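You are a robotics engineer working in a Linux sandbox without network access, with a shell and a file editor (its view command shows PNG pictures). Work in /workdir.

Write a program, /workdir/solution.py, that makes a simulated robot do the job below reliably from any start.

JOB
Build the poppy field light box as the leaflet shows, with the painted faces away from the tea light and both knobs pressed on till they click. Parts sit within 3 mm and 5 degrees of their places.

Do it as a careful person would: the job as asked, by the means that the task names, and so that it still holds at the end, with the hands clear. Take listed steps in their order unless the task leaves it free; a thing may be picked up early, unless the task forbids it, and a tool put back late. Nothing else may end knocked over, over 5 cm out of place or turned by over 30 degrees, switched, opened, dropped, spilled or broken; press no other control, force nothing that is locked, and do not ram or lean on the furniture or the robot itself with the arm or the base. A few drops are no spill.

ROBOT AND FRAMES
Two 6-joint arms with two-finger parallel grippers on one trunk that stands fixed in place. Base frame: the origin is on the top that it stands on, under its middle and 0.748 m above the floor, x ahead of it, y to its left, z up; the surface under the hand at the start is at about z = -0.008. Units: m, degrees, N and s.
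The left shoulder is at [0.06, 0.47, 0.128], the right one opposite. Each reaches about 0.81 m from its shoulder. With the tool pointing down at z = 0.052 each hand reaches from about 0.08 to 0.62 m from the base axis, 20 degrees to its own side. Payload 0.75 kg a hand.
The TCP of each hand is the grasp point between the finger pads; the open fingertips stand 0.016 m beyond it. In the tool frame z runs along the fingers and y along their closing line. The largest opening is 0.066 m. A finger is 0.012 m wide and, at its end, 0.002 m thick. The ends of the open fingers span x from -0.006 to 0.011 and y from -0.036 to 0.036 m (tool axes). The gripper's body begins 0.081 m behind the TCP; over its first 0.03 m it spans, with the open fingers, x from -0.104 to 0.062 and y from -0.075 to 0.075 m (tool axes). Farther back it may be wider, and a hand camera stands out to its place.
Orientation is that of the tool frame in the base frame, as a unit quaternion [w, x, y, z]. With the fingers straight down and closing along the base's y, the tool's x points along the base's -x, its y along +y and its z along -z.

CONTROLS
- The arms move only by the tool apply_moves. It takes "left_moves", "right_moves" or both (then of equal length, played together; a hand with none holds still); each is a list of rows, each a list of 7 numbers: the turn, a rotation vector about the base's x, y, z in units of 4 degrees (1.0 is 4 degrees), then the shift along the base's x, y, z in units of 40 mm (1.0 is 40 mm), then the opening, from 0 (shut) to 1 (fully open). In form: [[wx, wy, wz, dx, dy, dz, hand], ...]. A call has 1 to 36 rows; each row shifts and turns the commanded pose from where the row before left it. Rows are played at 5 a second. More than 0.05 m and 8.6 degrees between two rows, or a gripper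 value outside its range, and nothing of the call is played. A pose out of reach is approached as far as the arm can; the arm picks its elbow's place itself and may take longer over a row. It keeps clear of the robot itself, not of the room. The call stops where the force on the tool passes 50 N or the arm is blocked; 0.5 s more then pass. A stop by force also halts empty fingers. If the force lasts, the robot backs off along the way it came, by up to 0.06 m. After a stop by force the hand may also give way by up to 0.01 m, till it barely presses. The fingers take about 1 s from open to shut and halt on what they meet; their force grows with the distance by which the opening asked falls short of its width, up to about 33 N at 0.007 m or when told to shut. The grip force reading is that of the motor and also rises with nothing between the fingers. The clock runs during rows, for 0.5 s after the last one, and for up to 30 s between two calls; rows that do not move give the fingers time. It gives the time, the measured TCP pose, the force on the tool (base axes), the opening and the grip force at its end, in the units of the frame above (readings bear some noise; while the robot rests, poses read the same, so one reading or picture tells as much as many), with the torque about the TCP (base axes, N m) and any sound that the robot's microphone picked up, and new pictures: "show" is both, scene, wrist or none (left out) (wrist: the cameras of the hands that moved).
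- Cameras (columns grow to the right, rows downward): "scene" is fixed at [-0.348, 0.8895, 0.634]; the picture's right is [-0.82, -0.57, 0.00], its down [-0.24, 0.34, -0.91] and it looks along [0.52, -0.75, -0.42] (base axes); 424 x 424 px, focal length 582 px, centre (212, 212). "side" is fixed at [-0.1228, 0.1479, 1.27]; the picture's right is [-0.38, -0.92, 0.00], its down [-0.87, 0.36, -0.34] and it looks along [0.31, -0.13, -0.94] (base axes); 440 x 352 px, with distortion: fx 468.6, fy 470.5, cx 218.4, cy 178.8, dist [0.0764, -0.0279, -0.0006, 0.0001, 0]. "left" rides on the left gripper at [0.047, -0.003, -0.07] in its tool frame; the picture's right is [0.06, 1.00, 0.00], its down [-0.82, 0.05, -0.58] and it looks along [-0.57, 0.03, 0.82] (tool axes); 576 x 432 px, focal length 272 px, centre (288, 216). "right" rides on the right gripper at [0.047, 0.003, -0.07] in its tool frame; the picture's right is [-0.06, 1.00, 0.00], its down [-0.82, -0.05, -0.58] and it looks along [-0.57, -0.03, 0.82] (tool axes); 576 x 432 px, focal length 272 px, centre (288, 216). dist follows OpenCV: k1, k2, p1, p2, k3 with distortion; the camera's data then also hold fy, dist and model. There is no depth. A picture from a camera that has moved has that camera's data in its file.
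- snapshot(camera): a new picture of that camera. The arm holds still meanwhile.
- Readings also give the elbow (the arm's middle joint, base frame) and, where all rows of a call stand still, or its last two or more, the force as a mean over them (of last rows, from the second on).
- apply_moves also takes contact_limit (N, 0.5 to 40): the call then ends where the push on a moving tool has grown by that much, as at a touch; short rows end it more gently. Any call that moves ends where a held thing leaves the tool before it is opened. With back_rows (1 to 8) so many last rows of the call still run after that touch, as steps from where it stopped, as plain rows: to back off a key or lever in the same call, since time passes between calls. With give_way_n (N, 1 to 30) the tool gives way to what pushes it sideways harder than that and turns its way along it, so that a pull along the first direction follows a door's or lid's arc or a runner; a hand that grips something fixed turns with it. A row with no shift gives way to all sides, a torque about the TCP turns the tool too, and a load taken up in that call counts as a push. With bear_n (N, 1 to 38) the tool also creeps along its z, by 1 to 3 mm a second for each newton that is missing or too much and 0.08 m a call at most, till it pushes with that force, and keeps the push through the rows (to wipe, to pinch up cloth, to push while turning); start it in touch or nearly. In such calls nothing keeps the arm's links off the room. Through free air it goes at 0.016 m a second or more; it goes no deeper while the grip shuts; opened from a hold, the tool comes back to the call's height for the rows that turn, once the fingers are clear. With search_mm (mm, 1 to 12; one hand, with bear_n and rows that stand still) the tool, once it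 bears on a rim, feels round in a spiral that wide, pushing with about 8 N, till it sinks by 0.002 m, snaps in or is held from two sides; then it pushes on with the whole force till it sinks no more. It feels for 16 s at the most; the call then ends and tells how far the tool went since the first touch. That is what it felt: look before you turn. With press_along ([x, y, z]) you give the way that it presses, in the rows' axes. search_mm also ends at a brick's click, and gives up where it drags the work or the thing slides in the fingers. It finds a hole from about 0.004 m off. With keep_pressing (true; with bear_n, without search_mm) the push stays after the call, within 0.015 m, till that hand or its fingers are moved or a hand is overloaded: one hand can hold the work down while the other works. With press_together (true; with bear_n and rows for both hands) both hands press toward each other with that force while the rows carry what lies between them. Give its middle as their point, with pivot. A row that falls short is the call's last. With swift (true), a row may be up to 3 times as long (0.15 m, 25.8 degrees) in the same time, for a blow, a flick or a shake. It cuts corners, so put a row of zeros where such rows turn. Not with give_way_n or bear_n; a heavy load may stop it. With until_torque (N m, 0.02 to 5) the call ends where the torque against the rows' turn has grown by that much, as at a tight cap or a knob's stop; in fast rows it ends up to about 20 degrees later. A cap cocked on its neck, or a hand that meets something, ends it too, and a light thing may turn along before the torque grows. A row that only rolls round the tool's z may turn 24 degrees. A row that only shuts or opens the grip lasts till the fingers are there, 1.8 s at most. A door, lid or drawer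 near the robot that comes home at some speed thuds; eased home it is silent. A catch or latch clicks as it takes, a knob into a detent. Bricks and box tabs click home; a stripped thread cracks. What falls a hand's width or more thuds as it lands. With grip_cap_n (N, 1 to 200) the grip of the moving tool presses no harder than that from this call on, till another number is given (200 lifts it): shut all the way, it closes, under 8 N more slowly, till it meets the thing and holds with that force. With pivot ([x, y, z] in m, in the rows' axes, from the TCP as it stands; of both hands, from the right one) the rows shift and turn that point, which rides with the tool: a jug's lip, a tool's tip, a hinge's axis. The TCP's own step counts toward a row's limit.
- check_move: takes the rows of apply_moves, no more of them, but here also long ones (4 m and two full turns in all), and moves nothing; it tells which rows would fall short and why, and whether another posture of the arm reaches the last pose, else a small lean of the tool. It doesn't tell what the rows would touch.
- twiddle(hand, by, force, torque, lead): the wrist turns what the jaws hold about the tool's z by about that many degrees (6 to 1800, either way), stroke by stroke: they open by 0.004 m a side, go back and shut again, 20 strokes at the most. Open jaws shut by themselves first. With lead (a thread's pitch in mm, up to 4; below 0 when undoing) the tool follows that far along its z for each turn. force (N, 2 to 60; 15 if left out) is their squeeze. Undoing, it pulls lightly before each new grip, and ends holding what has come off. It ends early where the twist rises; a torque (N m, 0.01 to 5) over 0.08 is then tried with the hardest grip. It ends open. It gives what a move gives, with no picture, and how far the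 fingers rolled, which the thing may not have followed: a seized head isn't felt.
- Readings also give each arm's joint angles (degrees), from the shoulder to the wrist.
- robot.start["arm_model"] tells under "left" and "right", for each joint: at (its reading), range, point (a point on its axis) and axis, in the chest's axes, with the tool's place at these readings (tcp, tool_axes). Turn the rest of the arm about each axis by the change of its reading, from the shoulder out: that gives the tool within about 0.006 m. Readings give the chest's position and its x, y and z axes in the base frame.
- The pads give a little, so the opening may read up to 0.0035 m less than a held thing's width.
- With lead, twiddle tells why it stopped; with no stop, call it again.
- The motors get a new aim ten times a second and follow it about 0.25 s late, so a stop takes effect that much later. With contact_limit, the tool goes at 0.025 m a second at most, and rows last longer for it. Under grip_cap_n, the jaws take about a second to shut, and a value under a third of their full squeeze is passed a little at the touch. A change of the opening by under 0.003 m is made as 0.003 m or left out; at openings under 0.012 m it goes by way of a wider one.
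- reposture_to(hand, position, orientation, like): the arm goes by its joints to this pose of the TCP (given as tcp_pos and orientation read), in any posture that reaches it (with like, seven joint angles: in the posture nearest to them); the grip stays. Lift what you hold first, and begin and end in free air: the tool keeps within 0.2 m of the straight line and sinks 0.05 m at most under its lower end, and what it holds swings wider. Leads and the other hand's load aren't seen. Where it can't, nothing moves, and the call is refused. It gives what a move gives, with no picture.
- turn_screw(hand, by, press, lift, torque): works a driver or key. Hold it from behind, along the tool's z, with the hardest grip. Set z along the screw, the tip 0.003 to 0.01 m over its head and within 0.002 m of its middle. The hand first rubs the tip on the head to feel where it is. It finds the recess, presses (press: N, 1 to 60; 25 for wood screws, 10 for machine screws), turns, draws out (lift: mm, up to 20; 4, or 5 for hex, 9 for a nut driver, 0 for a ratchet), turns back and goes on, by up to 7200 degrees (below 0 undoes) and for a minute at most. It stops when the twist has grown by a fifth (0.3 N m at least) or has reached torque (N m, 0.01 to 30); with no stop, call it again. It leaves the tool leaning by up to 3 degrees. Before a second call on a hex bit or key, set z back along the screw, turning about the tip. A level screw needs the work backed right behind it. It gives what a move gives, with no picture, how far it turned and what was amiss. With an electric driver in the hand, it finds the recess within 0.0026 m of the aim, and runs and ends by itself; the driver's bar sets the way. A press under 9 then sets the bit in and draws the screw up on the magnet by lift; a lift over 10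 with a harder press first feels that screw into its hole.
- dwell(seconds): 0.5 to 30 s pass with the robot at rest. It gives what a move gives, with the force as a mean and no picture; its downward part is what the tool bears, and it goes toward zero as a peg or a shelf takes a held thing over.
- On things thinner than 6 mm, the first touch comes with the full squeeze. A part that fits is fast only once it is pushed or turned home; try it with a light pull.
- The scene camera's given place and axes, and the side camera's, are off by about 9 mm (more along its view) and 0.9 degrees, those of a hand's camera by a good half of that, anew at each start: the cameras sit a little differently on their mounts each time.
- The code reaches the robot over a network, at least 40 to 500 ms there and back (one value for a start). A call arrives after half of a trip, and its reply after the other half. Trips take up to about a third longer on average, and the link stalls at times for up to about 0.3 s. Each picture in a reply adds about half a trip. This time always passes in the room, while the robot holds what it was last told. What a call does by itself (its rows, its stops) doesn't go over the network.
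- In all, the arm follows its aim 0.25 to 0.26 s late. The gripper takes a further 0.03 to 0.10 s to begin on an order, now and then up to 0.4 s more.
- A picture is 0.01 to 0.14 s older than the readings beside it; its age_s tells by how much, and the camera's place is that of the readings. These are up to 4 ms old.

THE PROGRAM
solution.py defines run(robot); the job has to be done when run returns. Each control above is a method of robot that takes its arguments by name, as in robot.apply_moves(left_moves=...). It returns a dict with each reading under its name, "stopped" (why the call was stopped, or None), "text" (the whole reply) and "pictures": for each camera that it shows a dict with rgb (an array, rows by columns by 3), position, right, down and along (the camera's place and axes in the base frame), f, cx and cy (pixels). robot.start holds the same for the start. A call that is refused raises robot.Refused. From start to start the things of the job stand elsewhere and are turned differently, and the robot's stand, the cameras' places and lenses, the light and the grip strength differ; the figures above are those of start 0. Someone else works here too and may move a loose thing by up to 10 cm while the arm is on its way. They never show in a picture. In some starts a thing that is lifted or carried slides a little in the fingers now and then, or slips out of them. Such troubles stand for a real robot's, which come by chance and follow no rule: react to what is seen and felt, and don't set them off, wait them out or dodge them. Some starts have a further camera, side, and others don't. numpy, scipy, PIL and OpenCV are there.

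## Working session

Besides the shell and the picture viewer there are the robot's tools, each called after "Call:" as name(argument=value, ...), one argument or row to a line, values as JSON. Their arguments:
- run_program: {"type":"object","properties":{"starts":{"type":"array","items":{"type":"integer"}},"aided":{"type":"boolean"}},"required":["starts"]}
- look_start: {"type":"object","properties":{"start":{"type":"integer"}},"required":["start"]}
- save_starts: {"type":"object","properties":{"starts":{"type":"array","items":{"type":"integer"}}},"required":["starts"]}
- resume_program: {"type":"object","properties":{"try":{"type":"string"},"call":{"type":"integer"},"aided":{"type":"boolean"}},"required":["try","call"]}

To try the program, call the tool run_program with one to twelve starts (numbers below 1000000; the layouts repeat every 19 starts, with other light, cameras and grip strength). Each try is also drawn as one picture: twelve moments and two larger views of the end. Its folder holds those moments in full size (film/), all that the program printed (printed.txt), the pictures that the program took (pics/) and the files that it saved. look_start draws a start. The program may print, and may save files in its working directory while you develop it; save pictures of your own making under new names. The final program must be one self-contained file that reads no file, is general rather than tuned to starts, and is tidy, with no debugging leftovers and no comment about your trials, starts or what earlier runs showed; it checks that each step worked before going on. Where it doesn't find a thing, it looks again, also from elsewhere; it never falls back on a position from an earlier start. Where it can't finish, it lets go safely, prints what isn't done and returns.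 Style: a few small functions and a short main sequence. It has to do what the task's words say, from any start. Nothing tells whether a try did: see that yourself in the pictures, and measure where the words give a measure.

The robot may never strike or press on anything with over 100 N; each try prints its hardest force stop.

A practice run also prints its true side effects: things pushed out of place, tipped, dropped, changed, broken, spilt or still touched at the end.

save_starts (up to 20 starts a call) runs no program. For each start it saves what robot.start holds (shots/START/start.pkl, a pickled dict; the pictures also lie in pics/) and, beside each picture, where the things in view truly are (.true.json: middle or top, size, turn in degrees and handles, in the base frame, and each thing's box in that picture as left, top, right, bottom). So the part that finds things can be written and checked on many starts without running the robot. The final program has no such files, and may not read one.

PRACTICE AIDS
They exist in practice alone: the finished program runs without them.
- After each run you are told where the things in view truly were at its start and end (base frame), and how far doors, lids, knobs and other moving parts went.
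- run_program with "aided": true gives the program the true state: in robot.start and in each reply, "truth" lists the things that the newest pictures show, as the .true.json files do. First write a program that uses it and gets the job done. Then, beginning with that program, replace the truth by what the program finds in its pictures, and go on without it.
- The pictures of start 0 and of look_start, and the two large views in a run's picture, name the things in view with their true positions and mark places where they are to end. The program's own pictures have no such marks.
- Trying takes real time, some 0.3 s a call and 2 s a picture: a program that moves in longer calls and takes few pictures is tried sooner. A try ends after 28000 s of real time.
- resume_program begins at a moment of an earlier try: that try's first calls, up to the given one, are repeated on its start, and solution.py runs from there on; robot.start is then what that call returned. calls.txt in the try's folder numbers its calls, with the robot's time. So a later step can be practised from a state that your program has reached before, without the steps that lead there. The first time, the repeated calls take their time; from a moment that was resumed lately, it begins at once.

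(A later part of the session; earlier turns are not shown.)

```bash
cd /workdir && sed -n 420,860p dev/prog.py
```

```text
    def jacobian(self):
        rows = self.parent.jacobian()
        rows[:, self.slot] = self.screws(self.q + self.local)
        return rows

    def solve(self, tool):
        """The joint readings that bring the tool to these poses; NaN where it is out of reach."""
        flange = inv(self.parent.local @ self.root) @ tool @ inv(self.tool.local)
        x, y, z = np.moveaxis((flange @ inv(LINKS[4]))[..., :3, 3], -1, 0)
        upper, fore, crank = np.hypot(60, 300), 300, np.arctan2(60, 300)
        far = np.sqrt(x * x + y * y + z * z)
        with np.errstate(invalid='ignore'):
            elbow = np.arccos((far ** 2 - upper ** 2 - fore ** 2) / (2 * upper * fore)) + crank
            raised = np.arccos((far ** 2 + upper ** 2 - fore ** 2) / (2 * upper * far)) + crank
        angles = list(np.degrees([np.arctan2(y, x), np.arctan2(np.hypot(x, y), z) - raised, elbow]))
        wrist = turn(Y, -angles[1] - angles[2]) @ turn(Z, -angles[0]) @ flange
        angles += list(np.degrees([np.arctan2(wrist[..., 1, 2], wrist[..., 0, 2]),
                                   np.arccos(np.clip(wrist[..., 2, 2], -1, 1)),
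                                   np.arctan2(wrist[..., 2, 1], -wrist[..., 2, 0])]))
        return np.stack(angles, -1) * self.senses - self.local

    def demand(self, postures):
        if not (np.array(postures)[..., 2] > LOWEST[2] - 9).all():
            raise Trouble(f'the {self.side} arm does not reach so far')

    def read(self, reply):
        """Merges the readings of the joints and of the tool's pose."""
        joints = np.delete(reply[self.side + '_joint angles'], 2)
        pose = shift(*np.multiply(reply[self.side + '_tcp_pos'], 1000))
        pose[:3, :3] = Rotation.from_quat(np.roll(reply[self.side + '_orientation'], -1)).as_matrix()
        tool, noise = self.links(joints)[-1], np.repeat([np.radians(0.035), 0.13], 3)
        rows = np.vstack([adjoint(inv(tool)) @ self.screws(joints) / noise[:, None], np.eye(6) / 0.03])
        self.q = joints + np.linalg.lstsq(rows, np.r_[twist_of(inv(tool) @ pose) / noise, np.zeros(6)], rcond=None)[0]
        self.opening = reply[self.side + '_gripper_width'] * 1000
        self.scene.listen(reply)

    def solids(self):
        fingers = [FINGERS[side] @ shift(y=-side * self.opening / 2) for side in (1, -1)]
        return np.concatenate([fingers, HAND_SOLIDS]) @ inv(self.tool.pose())

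    def other(self):
        return self.scene.arms[self is self.scene.arms[0]]

    def balls(self, q, opening, laden=True):
        """Centres and radii of balls that fill the hand, its load and the arm."""
        poses = self.parent.local @ self.links(q + self.local)
        balls = hand_balls(opening)
        if self.load and laden:
            balls = np.vstack([balls, np.pad(carry(self.load.local, self.load.shape.skin), ((0, 0), (0, 1)))])
        fore = carry(poses[2], np.outer([0, 50, 100, 150, 200, 250], (0, 0, 1)))
        upper = carry(poses[1], np.outer([120, 180, 240, 300], (0, 0, 1)))
        centres = np.concatenate([carry(poses[-1] @ self.tool.local, balls[:, :3]), fore, upper], -2)
        return centres, np.r_[balls[:, 3], [36] * 10]

    def call(self, control, **arguments):
        try:
            reply = getattr(self.robot, control)(**arguments)
        except self.robot.Refused as refusal:
            raise Trouble(f'the {self.side} arm cannot go there: {refusal}') from refusal
        self.read(reply)
        return reply

    def send(self, aims, grip, **options):
        """Commands a row of joint aims."""
        poses = self.links(np.array([self.aim, *aims]))[-1]
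        turns = Rotation.from_matrix(poses[1:, :3, :3] @ poses[:-1, :3, :3].swapaxes(1, 2)).as_rotvec(degrees=True)
        rows = []
        for row in np.c_[turns / 4, np.diff(poses[:, :3, 3], axis=0) / 40]:
            parts = int(max(norm(row[:3]) / 2, norm(row[3:]) / 1.2)) + 1
            rows += [[*(row / parts).tolist(), float(grip / 66)]] * parts
        self.grip = grip
        for first in range(0, len(rows), 36):
            reply = self.call('apply_moves', **{self.side + '_moves': rows[first:first + 36]}, **options)
            if reply['stopped'] or re.search('out of reach|commanded pose is now the measured', reply['text']):
                self.aim, self.drift = self.q, np.zeros(6)
                raise Trouble(f'the {self.side} arm stopped: {reply["stopped"] or "out of reach"}')
        self.aim = aims[-1]

    def follow(self, path, grip=None, free=True):
        """Moves the joint readings along a path. In free air, what they fall short corrects later aims."""
        self.demand(path)
        last, way, aims = self.q, np.zeros(6), []
        for q in path:
            moves = (abs(q - last) > 0.08) | (np.sign(q - last) == way)
            way, last = np.where(moves, np.sign(q - last), way), np.where(moves, q, last)
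            sag, play = self.softness(last)
            aims.append(last + sag + way * play)
        self.send(aims + aims[-1:] * (1 + (len(path) > 6)), self.grip if grip is None else grip)
        if free:
            self.drift = self.drift + 0.5 * (last - self.q).clip(-1, 1)

    def anchor(self, q):
        """Goes to a posture by an absolute command, so that the commanded pose is known from here on."""
        pose = self.links(q)[-1]
        self.call('reposture_to', hand=self.side, position=(pose[:3, 3] / 1000).tolist(),
                  orientation=np.roll(Rotation.from_matrix(pose[:3, :3]).as_quat(), 1).tolist(),
                  like=np.insert(q, 2, 0).tolist())
        self.aim, self.drift = q, np.zeros(6)

    def squeeze(self, grip, **options):
        self.send([self.aim] * 3, grip, **options)

    def push(self, q, point, force):
        """Presses straight down on a point from a posture: the aims lead by as much as the joints give."""
        (sag, play), levers = self.softness(q), self.levers(q + self.local, point)
        aim = q + sag + GIVE * levers * force + play * np.clip(levers * force, -1, 1)
        self.send(np.linspace(self.aim, aim, 4)[[1, 2, 3, 3, 3, 3]], self.grip)


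# ---------------------------------------------------------------- vision

SURPRISE = 45


class View:
    """A picture of a hand camera, with maps of its edges and colours."""

    def __init__(self, arm, picture):
        self.arm, self.camera, self.focal, self.q = arm, arm.camera, picture['f'], arm.q
        self.centre = np.array([picture['cx'], picture['cy']]) - 0.5
        self.rgb = np.float32(picture['rgb'])
        self.size = np.array(self.rgb.shape[1::-1])
        self.cache = {}

    def vivid(self):
        """The same view with its colours brought out and its shadows toned down."""
        view, grey = copy.copy(self), self.rgb.mean(2, keepdims=True)
        view.rgb = np.maximum(0, 50 + grey / 2 + 3 * (self.rgb - grey))
        view.cache = {'brown': self.colour_map('brown')}
        return view

    def pixels(self, points):
        return points[..., :2] / np.maximum(points[..., 2:], 1) * self.focal + self.centre

    def edge_maps(self, blur):
        """For eight directions, how strongly an edge across that direction stands out."""
        if blur not in self.cache:
            soft = cv2.GaussianBlur(np.sqrt(self.rgb + 8) * 20, (0, 0), 0.8)
            gx, gy = cv2.Sobel(soft, -1, 1, 0) / 8, cv2.Sobel(soft, -1, 0, 1) / 8
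            xx, xy, yy = (gx * gx).sum(2), (gx * gy).sum(2), (gy * gy).sum(2)
            maps = []
            for angle in np.arange(8) * np.pi / 8:
                c, s = np.float32([np.cos(angle), np.sin(angle)])
                power = xx * c * c + 2 * xy * c * s + yy * s * s
                edge = power / (power + 30) * (power / (xx + yy + 0.01)) ** 5
                maps.append(cv2.GaussianBlur(cv2.dilate(edge, np.ones((int(blur) * 2 - 1,) * 2)), (0, 0), blur * 0.7))
            self.cache[blur] = np.array(maps) - 0.7 * cv2.blur(np.mean(maps, 0), (25, 25))
        return self.cache[blur]

    def colour_map(self, colour):
        if colour not in self.cache:
            r, g, b = cv2.split(cv2.GaussianBlur(self.rgb, (0, 0), 1) + 5)
            warm, red = (r - b) / (r + b), (r - g) / (r + g)
            red -= np.median(np.r_[0, red[(g > 50) & (abs(warm - 0.05) < 0.17) & (abs(red) < 0.12)]])
            test = {'wood': np.minimum((warm - 0.1) / 0.08, (r - 55) / 25),
                    'brown': np.min([(0.13 - abs(red - 0.18)) / 0.05, (warm - 0.02) / 0.05, (145 - g) / 35], 0),
                    'white': np.minimum((0.17 - abs(warm)) / 0.06, (g - 85) / 50)}[colour]
            self.cache[colour] = np.clip(test, 0, 1)
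        return self.cache[colour]

    def lookup(self, maps, pixels, *layer):
        x, y = np.moveaxis(np.clip(pixels + 0.5, 0, self.size - 1).astype(int), -1, 0)
        return maps[(*layer, y, x)] * ((pixels > 0) & (pixels < self.size - 1)).all(-1)

    def inside(self, points):
        pixels = self.pixels(points)
        return (points[:, 2] > 25) & (pixels > 5).all(1) & (pixels < self.size - 6).all(1)

    def sees(self, points, without=()):
        camera = self.camera.pose()
        seen = self.inside(carry(inv(camera), points))
        seen[seen] = ~hidden(points[seen], camera[:3, 3], screens(self.arm.scene, without))
        return seen

    def edges_of(self, body):
        rows = body.shape.outline(self.camera.pose_in(body)[:3, 3])
        return rows[self.sees(carry(body.pose(), rows[:, :3]))]

    def paint_of(self, body):
        """Points that should show the body's colour, and points around a knob that should not, with their weights."""
        core, middle = body.shape.core[self.sees(carry(body.pose(), body.shape.core), [body])], body.shape.middle
        halo = middle + 1.35 * (self.edges_of(body)[::2, :3] - middle) if body.shape is KNOB else core[:0]
        counts = [len(core), len(halo)]
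        return np.vstack([core, halo]), np.repeat((1, -1) / np.maximum(counts, 1), counts)

    def slopes(self, seen, rows):
        """Pixels and normals of edge samples, and their shift along the normal for each twist of the body."""
        points = carry(seen, rows[:, :3])
        pixels = self.pixels(points)
        normals = unit(self.pixels(points + 0.1 * rows[:, 3:] @ seen[:3, :3].T) - pixels)[:, ::-1] * (-1, 1)
        pull = np.c_[normals, -(normals * points[:, :2]).sum(1) / points[:, 2]] * self.focal / points[:, 2:]
        pull = pull @ seen[:3, :3]
        return pixels, normals, np.c_[np.cross(rows[:, :3], pull), pull]

    def twists(self, body):
        """From the filter's errors to the body's twist against this camera, in the body's frame."""
        return adjoint(inv(body.pose())) @ (body.jacobian() - self.camera.jacobian())

    def nearest_edges(self, pixels, normals, reach):
        """How far along each normal the picture has an edge, and how strong it is."""
        steps = np.arange(-reach - 1, reach + 1.01, 0.25)
        along = normals[:, ::-1] * (-1, 1)
        places = pixels[:, None, None] + steps[:, None, None] * normals[:, None, None]
        places = np.float32(places + np.array([-1.5, -0.5, 0.5, 1.5])[:, None] * along[:, None, None])
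        strips = cv2.remap(self.rgb, places.reshape(len(pixels), -1, 2), None, cv2.INTER_CUBIC,
                           borderMode=cv2.BORDER_REPLICATE).reshape(len(pixels), len(steps), 4, 3)
        profile, slant = strips.mean(2), (strips[:, :, 2:] - strips[:, :, :2]).mean(2) / 2
        rise = norm(profile[:, 5:] - profile[:, :-5], axis=2) / 1.25
        steps, level = (steps[5:] + steps[:-5]) / 2, np.sqrt(profile[:, 2:-3].mean(2).clip(0) / 100 + 0.15)
        before, peak, after = rise[:, :-2], rise[:, 1:-1], rise[:, 2:]
        sharp = (peak > after) & (peak >= before) & (peak > 2 * norm(slant[:, 3:-4], axis=2))
        strength = sharp * peak / level[:, 1:-1]
        best = (np.minimum(strength, 25) * np.exp(-(steps[1:-1] / reach) ** 2 * 1.5)).argmax(1)
        a, b, c, strength = (v[np.arange(len(best)), best] for v in (before, peak, after, strength))
        return steps[best + 1] + 0.125 * np.clip((a - c) / (a - 2 * b + c - 1e-6), -1, 1), strength


def screens(scene, without=()):
    return np.concatenate([scene.solids(without), *(arm.solids() for arm in scene.arms)])


def snap(arm):
    """Takes a picture. What the filter has learnt of the arms' local error fades as they move."""
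    scene = arm.scene
    for each in scene.arms:
        keep, slot = np.exp(-norm(each.q - each.looked_from) / 60), each.tool.slot
        scene.covariance[slot] *= keep
        scene.covariance[:, slot] *= keep
        each.tool.loosen((1 - keep ** 2) * WOBBLE)
        each.tool.local, each.looked_from = pose_of(keep * twist_of(each.tool.local)), each.q
    reply = arm.robot.snapshot(camera=arm.side)
    scene.listen(reply)
    return View(arm, reply['pictures'][arm.side])


def information(view, bodies):
    """How much a picture from the camera's present place would tell about the bodies."""
    rows = [view.slopes(body.pose_in(view.camera), view.edges_of(body))[2] @ view.twists(body) for body in bodies]
    rows = np.vstack([slopes / max(1, len(slopes) / 100) ** 0.25 for slopes in rows])
    return np.linalg.slogdet(np.eye(rows.shape[1]) + rows.T @ rows @ view.arm.scene.covariance)[1]


def rough_fits(body, views, colour):
    """Samples the filter's uncertainty and climbs on the edge maps. Returns the two best (score, correction)."""
    covariance, parts = body.scene.covariance, []
    for view in views:
        rows = view.edges_of(body)
        if len(rows) > 5:
            rows, seen = rows[::len(rows) // 130 + 1], body.pose_in(view.camera)
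            _, normals, slopes = view.slopes(seen, rows)
            parts.append((view, seen, rows[:, :3], normals, slopes, view.twists(body), view.paint_of(body)))
    if not parts:
        return []
    values, vectors = np.linalg.eigh(covariance)
    root = vectors * np.sqrt(values.clip(0))
    moves = np.vstack([slopes @ twists @ root for *_, slopes, twists, _ in parts])
    pixels, axes = np.linalg.svd(moves / np.sqrt(len(moves)), full_matrices=False)[1:]
    axes, pixels = root @ axes[pixels > 0.15].T, pixels[pixels > 0.15]
    taken = body.scene.solids([body, body.scene.tray]) if body in body.scene.loose() else []

    def score(samples, blur):
        total = -0.006 * (samples ** 2).sum(1)
        for view, seen, points, normals, _, twists, (paint, shares) in parts:
            poses = seen @ pose_of(samples @ (twists @ axes).T)
            layer = np.round(np.arctan2(normals[:, 1], normals[:, 0]) * 8 / np.pi).astype(int) % 8
            value = view.lookup(view.edge_maps(blur), view.pixels(carry(poses, points)), layer).mean(1)
            if colour and len(paint):
                value += 0.3 * (view.lookup(view.colour_map(colour), view.pixels(carry(poses, paint))) @ shares - 1)
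            if len(taken):
                value -= distance(carry(view.camera.pose() @ poses, body.shape.middle[None]), taken)[:, 0] < 6
            total += value * len(points) / len(moves)
        return total

    count = int(np.clip(10 * np.prod(np.maximum(1, pixels / 1.2)), 60, 6000))
    samples = 1.2 * RNG.standard_normal((count, len(pixels)))
    samples[0] = 0
    values = np.concatenate([score(chunk, 3) for chunk in np.array_split(samples, len(samples) // 2000 + 1)])
    for keep, step, blur in (60, 4, 3), (40, 2.5, 3), (30, 2, 2), (20, 1.5, 2), (12, 1, 1), (8, 0.7, 1), (6, 0.4, 1):
        samples = samples[np.argsort(-values)[:keep]]
        jitter = RNG.standard_normal((len(samples), 14, len(pixels))) * np.minimum(0.6, 0.7 * step / pixels)
        jitter[:, 0] = 0
        trials = samples[:, None] + jitter
        values = score(np.concatenate(trials), blur).reshape(len(samples), -1)
        samples, values = trials[np.arange(len(samples)), values.argmax(1)], values.max(1)
    best = []
    for i in np.argsort(-values):
        if all(norm((samples[i] - samples[j]) * pixels) > 1.5 for j in best):
            best.append(i)
    return [(values[i], axes @ samples[i]) for i in best[:2]]


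def fine_fit(body, views, colour, error):
    """An iterated filter update from a rough correction. Returns how well the body then matches, 0 to 1."""
    scene = body.scene
    scene.correct(error)
    prior, one = scene.covariance, np.eye(len(error))
    for reach in (3, 2, 2, 1.5):
        slopes, gaps, weights = [], [], []
        for view in views:
            rows = view.edges_of(body)
            if len(rows):
                pixels, normals, slope = view.slopes(body.pose_in(view.camera), rows)
                gap, strength = view.nearest_edges(pixels, normals, reach)
                slopes.append(slope @ view.twists(body))
                gaps.append(gap)
                weights.append(np.clip((strength - 3) / 12, 0, 1) / (0.3 + (0.35 * norm(slope[:, 3:], axis=1)) ** 2))
        if sum(map(len, gaps)) < 8:
            return 0
        slopes, gaps, weights, before = np.vstack(slopes), np.concatenate(gaps), np.concatenate(weights), error
        for _ in range(4):
            misses = gaps - slopes @ (error - before)
            weighted = slopes.T * weights / (1 + (misses / (0.3 * reach)) ** 2) / max(1, len(gaps) / 100) ** 0.5
            gain = prior @ inv(one + weighted @ slopes @ prior)
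            error = gain @ weighted @ (gaps + slopes @ before)
        scene.correct(error - before)
    scene.covariance = (gain + gain.T) / 2
    match = np.mean((weights > 0) / (1 + (misses / 0.9) ** 4))
    for view in views * bool(colour):
        paint, shares = view.paint_of(body)
        hits = view.lookup(view.colour_map(colour), view.pixels(carry(body.pose_in(view.camera), paint)))
        match *= np.clip(hits @ shares / 0.5, 0, 1) if (shares > 0).sum() > 3 else 0.8
    surprise = error @ weighted @ (gaps - slopes @ (error - before))
    return match * SURPRISE / max(surprise, SURPRISE)


def locate(body, views, guesses=(), need=None):
    """Fits a body where it is expected, or else around each guess (parent, pose, covariance). True if it is there."""
    scene = body.scene
    saved, fits = scene.save(), []
    if body.shape is KNOB and (guesses or body in scene.loose()):
        views = [view.vivid() for view in views]
    for guess in guesses or [None]:
        body.known = True
        if guess:
            body.hang(*guess)
        colour = (guess or body in scene.loose()) and body.shape.colour
        fits += [(value, colour, error, scene.save()) for value, error in rough_fits(body, views, colour)]
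    best, body.match = saved, 0
    fits.sort(key=lambda fit: -fit[0])
    for value, colour, error, state in fits[:4]:
        if value > fits[0][0] - 0.08:
            scene.restore(state)
            match = fine_fit(body, views, colour, error)
            if guesses:
                match *= min(1, len(views[0].edges_of(body)) / body.shape.enough)
            if match > body.match:
                best, body.match = scene.save(), match
    found = body.match > (need or body.shape.need)
    scene.restore(best if found else saved)
    return found


# ---------------------------------------------------------------- motion

ROOM = np.array([block((-900, 1500), (-1500, 1500), (-500, 0)), block((-400, 40), (-45, 45), (0, 900)),
                 block((-400, 58), (-58, 58), (0, 75)), block((-900, 1500), (-1500, -550), (0, 1500)),
                 block((-900, 1500), (550, 1500), (0, 1500)), block((130, 600), (400, 600), (0, 55)),
                 block((130, 600), (-600, -400), (0, 55))])
CRUISE, PEDESTAL = 150, 100
REST = np.array([25, -5, 85, 0, 100, 0])
SWEEP = np.array([1, 1, 0.8, 0.5, 0.5, 0.3])


def gaps(arm, q, opening, without=(), laden=True, alone=False):
    """For each of the postures q, the gap between each ball of the arm and everything else."""
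    scene, other = arm.scene, arm.other()
    centres, radii = arm.balls(q, opening, laden)
    solids = scene.solids([arm.load, other.load, *without])
    solids = np.concatenate([solids, ROOM @ inv(scene.table.pose()), *scene.unseen])
    low, high = centres.reshape(-1, 3).min(0), centres.reshape(-1, 3).max(0)
    nearest = (solids[..., :3] * np.where(solids[..., :3] > 0, low, high)).sum(-1) + solids[..., 3]
    free = distance(centres, solids[nearest.max(1) <= max(80, nearest.max(1).min())])
    free[..., :-10] = np.minimum(free[..., :-10], norm(centres[..., :-10, :2] - arm.root[:2, 3], axis=-1) - PEDESTAL)
    if not alone:
        far_centres, far_radii = other.balls(np.array([other.q, *other.claims]), other.opening)
        apart = cdist(centres.reshape(-1, 3), far_centres.reshape(-1, 3)) - np.tile(far_radii, len(far_centres))
        free = np.minimum(free, apart.min(1).reshape(free.shape) - 8)
    return free - radii


def clearance(*arguments, **options):
    return gaps(*arguments, **options).min(-1)


def strain(q):
    """A cost that grows towards the joints' limits, and is infinite beyond them."""
    slack = np.minimum(q - LOWEST, HIGHEST - q)
    cost = (np.maximum(0, 1 - slack / (10, 10, 25, 25, 25, 20)) ** 2).sum(-1) * 2
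    return np.where((slack >= 0).all(-1), cost, np.inf)


def route(arm, goal, opening, margin):
    """Postures that lead to the goal, or None: two trees grown towards each other, then cut short.

    The arm keeps the margin from everything, but for those of its balls that are nearer at one end, close to that end.
    """
    ends = np.array([arm.q, goal])
    at_ends = gaps(arm, ends, opening) - 1.5

    def free(a, b):
        q = np.linspace(a, b, int(norm((a - b) * SWEEP) / 1.5) + 2)
        allowed = at_ends + 0.5 * norm((q[:, None] - ends) * SWEEP, axis=2, keepdims=True)
        return (gaps(arm, q, opening) > np.minimum(margin, allowed.min(1))).all()

    trees = [[ends[0]]], [[ends[1]]]
    way = list(ends) if free(*ends) else None
    for attempt in range(0 if way else 500):
        middle = ends[0] + RNG.uniform(-0.1, 1.1) * (ends[1] - ends[0])
        via = np.clip(middle + RNG.standard_normal(6) * min(30, 6 + attempt / 6) / SWEEP ** 0.5, LOWEST, HIGHEST)
        if free(via, via):
            branches = [min(tree, key=lambda branch: norm((branch[-1] - via) * SWEEP)) for tree in trees]
            reached = [free(branch[-1], via) for branch in branches]
            if all(reached):
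                way = branches[0] + [via] + branches[1][::-1]
                break
            for tree, branch in itertools.compress(zip(trees, branches), reached):
                tree.append(branch + [via])
    if way is None:
        return None
    for _ in range(20 * (len(way) > 2)):
        i, j = np.sort(RNG.choice(len(way) - 1, 2, replace=False))
        a, b = [way[k] + RNG.random() * (way[k + 1] - way[k]) for k in (i, j)]
        if free(a, b):
            way = way[:i + 1] + [a, b] + way[j + 1:]
    return way


def eased(count):
    return (1 - np.cos(np.linspace(0, np.pi, int(count) + 2)[1:])) / 2


def travel(arm, goal, grip=None):
    """Moves to a posture, clear of everything. The other arm is sent off if it is in the way."""
    arm.demand(goal)
    opening = arm.opening if grip is None else max(grip, arm.opening)
    room = clearance(arm, goal, opening, alone=True)
    if clearance(arm, goal, opening) < min(room, 10):
        park(arm.other())
    way = room > -7 and (route(arm, goal, opening, 20) or route(arm, goal, opening, 9))
    if not way:
```

```bash
cd /workdir && sed -n 860,1270p dev/prog.py
```

```text
    if not way:
        raise Trouble(f'no free way for the {arm.side} arm')
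    marks = np.r_[0, np.cumsum(norm(np.diff(way, axis=0) / (2.6, 2.6, 3, 5, 4.5, 5.5), axis=1) + 1e-6)]
    at = eased(marks[-1] * (1.25 if arm.load else 1) + 1) * marks[-1]
    arm.follow(np.stack([np.interp(at, marks, angles) for angles in np.transpose(way)], 1), grip)


def glide(arm, tool, step=12, grip=None, free=True):
    """Moves the tool along a straight line."""
    start = arm.tool.pose()
    twist = twist_of(inv(start) @ tool)
    shares = eased(max(norm(twist[3:]) / step, np.degrees(norm(twist[:3])) / 3))
    path = arm.solve(start @ pose_of(np.outer(shares, twist)))
    if abs(np.diff([arm.q, *path], axis=0)).max() > 25:
        raise Trouble(f'the {arm.side} wrist would flip')
    arm.follow(path, grip, free)


def settle(arm, tool, points, tolerance, rounds=5, weights=(1, 1, 0.4)):
    """Backs up and comes down again till these points of the tool frame are in place, above all sideways.

    Every joint thus arrives the way it will go on, with its play taken up. Returns the miss.
    """
    goal, above = arm.solve(np.array([tool, shift(z=5) @ tool]))
    back = np.where(above > goal, 1, -1) * np.maximum(abs(above - goal), 0.3)
    for attempt in range(rounds + 1):
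        miss = norm((carry(tool, points) - carry(arm.tool.pose(), points)) * weights, axis=1).max()
        if attempt == rounds or miss < tolerance and (attempt or tolerance > 1):
            return miss
        arm.follow(goal + np.outer([1, 1, 0.5, 0], back))


def rise(arm, height):
    """Raises the tool straight up by that much, or as far as its joints allow."""
    tools = np.array([shift(z=z) for z in np.linspace(0, max(height, 0), 21)]) @ arm.tool.pose()
    postures = arm.solve(tools)
    fine = ((postures > np.minimum(LOWEST, arm.q - 2)) & (postures < np.maximum(HIGHEST, arm.q + 2))).all(1)
    top = tools[np.cumprod(fine[1:]).sum()]
    if top[2, 3] > tools[0, 2, 3] + 5:
        glide(arm, top)


def park(arm):
    if abs(REST - arm.q).max() > 6:
        travel(arm, REST, None if arm.load else 66)


def viewpoints(arm, target, distances, elevations):
    """Free postures, drawn at random, in which the arm's camera faces the target."""
    bearing, elevation, away, high, flip = RNG.uniform((0, elevations[0], distances[0], -3, 0),
                                                       (360, elevations[1], distances[1], 22, 1.3), (900, 5)).T
    cameras = shift(*target) @ turn(Z, bearing) @ turn(Y, 90 + elevation) @ turn(Z, np.where(flip < 1, 90, -90))
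    cameras[:, :3, 3] -= cameras[:, :3, 2] * away[:, None]
    options = arm.solve(cameras @ turn(X, -high) @ inv(arm.camera.local))
    options = options[strain(options) < 1.2][:400]
    return list(options[clearance(arm, options, 66) > 15]) if len(options) else []


def look(arm, target, merit, distances=(190, 300), elevations=(15, 85), shoot=True):
    """Takes a picture of the target from the place, among many tried, that has the highest merit."""
    options = []
    for wider in range(8):
        if len(options) < 25:
            options += viewpoints(arm, target, np.add(distances, (0, 25 * wider)), np.add(elevations, (0, 4 * wider)))
    blank, here, merits = View(arm, arm.robot.start['pictures'][arm.side]), (arm.q, arm.opening), []
    for arm.q in options[:40]:
        arm.opening = 66
        merits.append(merit(blank) - norm(arm.q - here[0]) / 400)
    arm.q, arm.opening = here
    for best in np.argsort(merits)[::-1][:4]:
        try:
            travel(arm, options[best], 66)
            return snap(arm) if shoot else None
        except Trouble:
            continue
    raise Trouble(f'no place for the {arm.side} camera')


# ---------------------------------------------------------------- finding things

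PAINTS = {'blue': (-0.22, -0.5), 'purple': (0.18, -0.47), 'yellow': (0.23, 0.78), 'red': (0.86, 0),
          'green': (-0.32, 0.31)}
BARE = 0.17, 0.26
LYING = shift(-12, 0, 8) @ turn(Y, 83.2)


class Kit(Scene):
    """The robot and the things of the job."""

    def __init__(self, robot):
        super().__init__()
        self.left, self.right = Arm(self, robot, 'left'), Arm(self, robot, 'right')
        self.base = Body(self, 'base', BASE)
        self.rack, self.leaflet = Body(self, 'panel rack', FULL_RACK), Body(self, 'leaflet', LEAFLET)
        self.light, self.roof = Body(self, 'tea light', LIGHT), Body(self, 'roof', ROOF)
        self.panels = [Body(self, 'panel', PANEL) for _ in SLOTS]
        self.walls = [Body(self, 'side wall', WALL) for _ in range(2)]
        self.knobs = [Body(self, 'knob', KNOB) for _ in range(2)]
        self.worker, self.grasp, self.target = self.right, None, self.base

    def ground(self, point):
        """The height of the table, or of the parts board's floor, under a point."""
        over = self.tray.known and (abs(carry(inv(self.tray.local), np.array([point]))[0, :2]) < (113, 128)).all()
        return FLOOR if over else 0


def guesses_for(kit, body, centre, size):
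    """The ways in which a thing may stand or lie in a region."""
    yaws = {BASE: range(0, 360, 20), LEAFLET: [-90], TRAY: [-100, -80], FULL_RACK: [-100, -80],
            LIGHT: [0], KNOB: [0]}.get(body.shape, range(0, 180, 20))
    small, askew = body.shape.skin is not None, body.fumbled
    if body.parent and not small:
        yaws = heading(body.local) + np.arange(-40, 41, 20)
    rests = [turn(Z, yaw) for yaw in yaws]
    if body.shape is KNOB:
        rests += [turn(Z, yaw) @ LYING for yaw in range(0, 360, 30)]
    guesses = [(*place, spread(1.5, 1.5)) for place in body.places.values()]
    return guesses + [(kit.table, shift(*place[:2], kit.ground(place) * small) @ rest,
                       spread((9 * askew, 9 * askew, 9), (35, 35, 3 * askew), inv(rest) @ shift(z=rest[2, 3])))
                      for place in region(centre, size, 110) for rest in rests if body.shape is not PANEL]


def region(centre, size, step):
    return grid(*[(c - s / 2, c + s / 2) for c, s in zip(centre, np.ones(2) * size)], (0, 0), step)


def resting(body, degrees, mm):
    """The uncertainty of a thing that may have been pushed along the table. A fumbled part may also lie askew."""
    tilt, lift = degrees * body.fumbled, mm * body.fumbled
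    return spread((tilt, tilt, degrees), (mm, mm, lift), inv(body.pose()) @ shift(*body.middle()))


def lay(kit, part):
    """Sets a loose part on what is under it, so that it goes along when that is moved."""
    pose = part.pose_in(kit.table)
    skin = carry(pose, part.shape.skin)
    foot = skin[skin[:, 2] < skin[:, 2].min() + 1.5].mean(0)
    ground = kit.ground(foot)
    lift = ground - round(foot[2] / FLOOR) * FLOOR
    under = kit.tray if ground else kit.table
    part.hang(under, kit.table.pose_in(under) @ shift(z=lift) @ pose, resting(part, 3, 2 + abs(lift) / 2))


def spot(kit, body, view, centre, size):
    """Searches one picture for a thing."""
    saved = kit.save()
    found = locate(body, [view], guesses_for(kit, body, centre, size), body.shape.need + 0.07)
    if found and body in kit.loose():
        lay(kit, body)
        found = locate(body, [view])
    if not found:
        kit.restore(saved)
    return found


def track(kit, view, bodies):
    """Refits those of the things that the picture shows well. One that is not where it was counts as a change."""
    for body in bodies:
        if body in kit.loose():
            body.loosen(resting(body, 2, 1))
        shown = body.known and len(view.edges_of(body)) / body.shape.enough
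        if shown > 0.6 and not locate(body, [view], need=0.56) and shown > 1.3:
            body.known = body not in kit.loose()
            kit.changes += body.known
            spot(kit, body, view, body.middle()[:2], 110)


def find(kit, arm, bodies, centre, size, looks=4):
    """Looks over a region, from a new side each time, till all these things are found."""
    cover, reach = region(centre, np.add(size, 100), 25) + (0, 0, 10), ((260, 380), (45, 85))
    if bodies == [kit.leaflet]:
        cover, reach = carry(shift(*centre) @ turn(Z, -90), LEAFLET.edges[:, :3] * 1.15), ((330, 450), (15, 50))
    fresh = np.ones(len(cover))
    for _ in range(looks):
        view = look(arm, cover.mean(0), lambda view: 12 * fresh @ view.sees(cover) / fresh.sum(), *reach)
        fresh[view.sees(cover)] *= 0.4
        track(kit, view, [kit.base, kit.tray, kit.rack, *kit.loose()])
        for body in bodies:
            if not body.known:
                spot(kit, body, view, centre, size)
        if all(body.known for body in bodies):
            return True
    return False


def study(kit, arm, bodies):
    """One more picture, from where it tells most about these things and about the arm itself."""
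    track(kit, look(arm, bodies[0].middle(), lambda view: information(view, bodies)), bodies)


def paint_costs(samples):
    """How unlike each paint each face is, under the colour cast that fits best; 9 where it is bare or unseen.

    Colours are compared by their log ratios of red to green and of green to blue.
    """
    tints = np.array([np.median(-np.diff(np.log(np.add(colours, 15))), 0) if len(colours) > 4 else (9, 9)
                      for colours in samples])
    casts = region((0, 0), 0.6, 0.05)[:, :2]
    misses = norm(tints[:, None] - casts[:, None, None] - [*PAINTS.values(), BARE], axis=3)
    misses = misses[np.argmin(misses.min(2).clip(0, 0.4).sum(1) + norm(casts, axis=1))]
    return np.where(misses[:, :5] < np.minimum(misses[:, 5:], 0.5), misses[:, :5], 9).reshape(5, 2, 5)


def name_panels(kit):
    """Tells the panels apart by the paint on their top bars, and turns each one's -y to its painted face."""
    faces = {(panel, side): [] for panel in kit.panels for side in (-1, 1)}

    def shown(view, panel, side):
        bar = carry(panel.pose(), np.array([(x, 2.2 * side, 95.5) for x in range(-50, 51, 5)]))
        return bar[view.sees(bar) & (unit(view.camera.pose()[:3, 3] - bar) @ panel.pose()[:3, 1] * side > 0.3)]

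    def merit(view):
        return sum(min(len(shown(view, *face)), 12) / (6 + len(colours)) * (1 if face[0] in unsure else 0.05)
                   for face, colours in faces.items())

    unsure = kit.panels
    for _ in range(7):
        view = look(kit.left, kit.rack.pose()[:3, 3] + (0, 0, 80), merit, (190, 290), (25, 60))
        track(kit, view, [kit.rack, kit.base])
        for panel in kit.panels:
            locate(panel, [view])
        for face, colours in faces.items():
            x, y = np.round(view.pixels(carry(inv(view.camera.pose()), shown(view, *face)))).astype(int).T
            colours += list(view.rgb[y, x])
        costs = paint_costs(faces.values())
        rows, paints = linear_sum_assignment(costs.min(1))
        unsure = list(itertools.compress(kit.panels, costs.min(1)[rows, paints] > 1))
        if not unsure:
            for panel, paint, cost in zip(kit.panels, paints, costs):
                panel.name = list(PAINTS)[paint] + ' panel'
                panel.hang(kit.rack, panel.local @ turn(Z, 180 * cost[:, paint].argmin()), spread(0.3, 0.3))
                panel.remember(kit.rack, panel.local)
            kit.panels = [kit.panels[i] for i in np.argsort(paints)]
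            return
    raise Trouble('the panels could not be told apart')


def calibrate(kit):
    """Finds the big things and views them from several sides. False if one of them did not stay put meanwhile."""
    changes = kit.changes
    for arm, bodies, centre, size, studies in (
            (kit.right, [kit.base], (240, 0), (110, 0), [[kit.base]]),
            (kit.right, [kit.tray], (290, -240), (100, 0), []),
            (kit.right, [*kit.walls, kit.roof], (290, -210), 110, [[kit.tray, kit.base]] * 2 + [[kit.base]]),
            (kit.left, [kit.rack], (280, 220), (100, 0), [[kit.rack, kit.base]] * 2 + [[kit.base]]),
            (kit.right, [kit.leaflet], (440, 0), (70, 0), [[kit.base, kit.leaflet]])):
        park(arm.other())
        if not (find(kit, arm, bodies, centre, size) or find(kit, arm, bodies, centre, np.add(size, 110))):
            return False
        for group in studies:
            study(kit, arm, group)
        if kit.changes > changes:
            return False
    return True


def survey(kit):
    """Finds everything, calibrating both arms on the way."""
    kit.unseen = [[block((60, 520), (-420, 420), (0, 135)), block((400, 700), (-300, 300), (0, 270)),
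                   block((550, 1500), (-900, 900), (0, 1500))]]
    for arm in kit.arms:
        arm.anchor(arm.q + (0, -8, 4, 0, 4, 0))
        park(arm)
    blank = kit.save()
    for _ in range(6):
        if calibrate(kit):
            break
        kit.restore(blank)
    else:
        raise Trouble('the base, the boards and the leaflet were not all found')
    kit.rack.shape = RACK
    for panel, y in zip(kit.panels, SLOTS):
        panel.hang(kit.rack, shift(0, y, FLOOR), spread(0.3, 0.3))
        panel.known = True
    find(kit, kit.right, [kit.roof, *kit.walls, kit.light, *kit.knobs], kit.tray.local[:2, 3], 110)
    park(kit.right)
    name_panels(kit)
    park(kit.left)
    kit.unseen = []


# ---------------------------------------------------------------- planning

class Handling:
    """How a kind of part is held and fitted.

    The fingertips pass the part's `height` by one of the `depths`, and like to have `room` around them. `way` leads
    from over its seat into it, in stages that are checked. `turns` tells how freely it turns between the pads about
    each axis of the tool.
    """

    def __init__(self, width, height, depths, entry, way, sides=(0, 180), offsets=(0,), turns=(0, 1, 0),
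                 symmetric=True, force=200, room=0):
        self.width, self.entry, self.way, self.drop, self.turns = width, entry, way, way[-1][-1][2, 3], np.array(turns)
        self.sides, self.symmetric, self.round, self.force = np.array(sides), symmetric, len(sides) > 2, force
        ways = list(itertools.product(offsets, depths, range(-90, 91, 10)))
        self.grasps = turn(Z, self.sides)[:, None] @ np.array(
            [shift(x, 0, height) @ turn(Y, tilt) @ DOWN @ shift(z=depth - TIP) for x, depth, tilt in ways])
        self.costs = np.array([(x / 40) ** 2 + (depths[0] - depth) / 3 for x, depth, _ in ways])
        self.pinch, self.room = shift(z=TIP - depths[0]), room


def down(*heights):
    return [shift(z=z) for z in heights]


def corner_first(x, z):
    return shift(70 + x, 0, z) @ turn(Y, 3) @ shift(-70)


ROUND = range(0, 360, 20)
HANDLING = {
    LIGHT: Handling(38, 14, [5], 6, [down(10), down(2, 0)], ROUND, force=6),
    PANEL: Handling(4, 95, [11], 12, [[corner_first(-1.8, 16)], [corner_first(-1.8, 7.8), corner_first(1.7, 7.8),
                                                                 shift(1.5, 0, 6.5), shift(z=0.3)]],
                    offsets=(0, -20, 20, -40, 40), symmetric=False),
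    WALL: Handling(14, 84.5, [5.5], 106, [down(110), down(102, 97), down(75, 50, 30, 14), down(6)],
                   offsets=(-10, 10, -30, 30)),
    ROOF: Handling(16, 17, [6], 17.5, [down(21.5), down(13.5, 9.5), down(0.5)], offsets=(0, -15, 15)),
    KNOB: Handling(20, 16.5, [4.5, 3], 10.5, [down(14.5), down(6.5, 2.5)], ROUND, turns=(1, 1, 1), room=2.7),
}
BACK, SLACK = shift(z=-55), 16


def holds(arm, part, pose, lift, slack, back=shift(z=-30)):
    """The cost of each grasp of the part at this pose, with room to back off and to lift; infinite if it fails."""
    how = HANDLING[part.shape]
    tools = pose @ how.grasps
    postures = arm.solve(np.array([tools, shift(z=lift) @ tools, tools @ back]))
    tilt = np.degrees(np.arccos(-tools[..., 2, 2].clip(-1, 1)))
    costs = strain(postures[:2]).sum(0) + strain(postures[2]) / 4 + (tilt / 35) ** 2 + how.costs
    costs += np.where(np.isfinite(strain(arm.solve(shift(z=max(lift, CRUISE - pose[2, 3])) @ tools))), 0, 1)
    costs[abs(tools[..., 2, 1]) > 0.2] = np.inf
    able = np.isfinite(costs)
    if able.any():
        room = np.min([clearance(arm, postures[stage, able], how.width + slack * share, [part], False, alone=True)
                       for stage, share in ((0, 0), (0, 0.5), (0, 1), (1, 1), (2, 1)) if slack > 0 or share == 1], 0)
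        tight = np.exp(-room / 2) / (4 if part.shape is WALL else 1) + 6 * np.clip(how.room - room, 0, how.room)
        costs[able] += np.where(room > -0.5, tight, np.inf)
    return costs


def pickings(arm, part, pose):
    return holds(arm, part, pose, 30, SLACK, BACK)


def best_way(part, starts, ends):
    """The cheapest grasp that suits both poses: its cost, the grasp, and the part's turn at the end."""
    how = HANDLING[part.shape]
    costs = starts + (ends.min(0) if how.symmetric else ends)
    side, way = np.unravel_index(costs.argmin(), costs.shape)
    end_side = ends[:, way].argmin() if how.symmetric else side
    return costs[side, way], how.grasps[side, way], turn(Z, how.sides[end_side] - how.sides[side])


def free_slots(kit, panel):
    taken = np.array([other.local[1, 3] for other in kit.panels if other.parent is kit.rack and other is not panel])
    return [shift(0, y, FLOOR) @ turn(Z, yaw) for y in SLOTS for yaw in (0, 180) if (abs(y - taken) > 9).all()]


def free_spots(kit, part):
    """Places on the table where the part can rest on its own, clear of everything."""
    solids = np.concatenate([kit.solids([part]), ROOM[1:] @ inv(kit.table.pose())])
    rests = [turn(Z, yaw) for yaw in ((0,) if part.shape is KNOB else (0, 45, 90, 135))]
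    if part.shape is KNOB and part.local[2, 2] < 0.5:
        rests += [turn(Z, yaw) @ LYING for yaw in (0, 45, 90)]
    spots = [shift(x, y, kit.ground((x, y, 0))) @ rest for x, y, _ in grid((100, 420), (-330, 110), (0, 0), 20)
             for rest in rests]
    skins = carry(np.array(spots), part.shape.skin)
    feet = skins.mean(1, keepdims=True) + (skins - skins.mean(1, keepdims=True))[:, skins[0, :, 2] < 26] * (1.3, 1.3, 1)
    feet[..., 2] = skins[..., 2].min(1, keepdims=True) + 1.5
    level = np.ptp([[kit.ground(point) for point in foot] for foot in feet], axis=1) == 0
    return [pose for pose, skin, foot in itertools.compress(zip(spots, skins, feet), level)
            if distance(carry(kit.table.pose(), foot), solids).min() > 0
            and distance(carry(kit.table.pose() @ shift(z=18), skin), solids).min() > 14]


def plan(kit, part, seat):
    """Chooses the hand, the grasp and the next place: the seat, or a free spot from which the seat is reached.

    A held part keeps its grasp. With no seat, any free spot will do.
    """
    how, held = HANDLING[part.shape], any(arm.load for arm in kit.arms)
    if held:
        same = norm(how.grasps - kit.grasp, axis=(2, 3)) == 0
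        starts = {arm: np.where(same & bool(arm.load), 0, np.inf) for arm in kit.arms}
    else:
        starts = {arm: pickings(arm, part, part.pose()) for arm in kit.arms}
    parent, pose = (kit.base, seat) if seat is not None else part.places['home']
    ends = {arm: holds(arm, part, shift(z=how.drop + 3) @ parent.pose() @ pose, how.entry - how.drop + 8, 6)
            for arm in kit.arms}
    options = []
    for arm in kit.arms:
        cost, grasp, spin = best_way(part, starts[arm], ends[arm])
        options.append((cost, arm, grasp, parent, pose @ spin))
    ground, find_spots, bother = (kit.rack, free_slots, 5) if part.shape is PANEL else (kit.table, free_spots, 2)
    if min(option[0] for option in options) > 5:
        spots = find_spots(kit, part)
        ease = [sum(strain(arm.solve(ground.pose() @ pose @ how.grasps)).min().clip(0, 9) for arm in kit.arms
                    if np.isfinite(starts[arm].min()) or np.isfinite(ends[arm].min())) + RNG.random() * 2
                for pose in spots]
        for pose in [spots[i] for i in np.argsort(ease)[:30]]:
            there = {arm: pickings(arm, part, ground.pose() @ pose) for arm in kit.arms}
            onward = min(best_way(part, there[arm], ends[arm])[0] for arm in kit.arms) if seat is not None else 0
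            for arm in kit.arms:
                cost, grasp, spin = best_way(part, starts[arm], there[arm])
                options.append((cost + onward + bother, arm, grasp, ground, pose @ spin))
    cost, arm, kit.grasp, parent, pose = min(options, key=lambda option: option[0])
    if not np.isfinite(cost):
        part.known = held
        raise Trouble(f'no way to take the {part.name} to its place')
```

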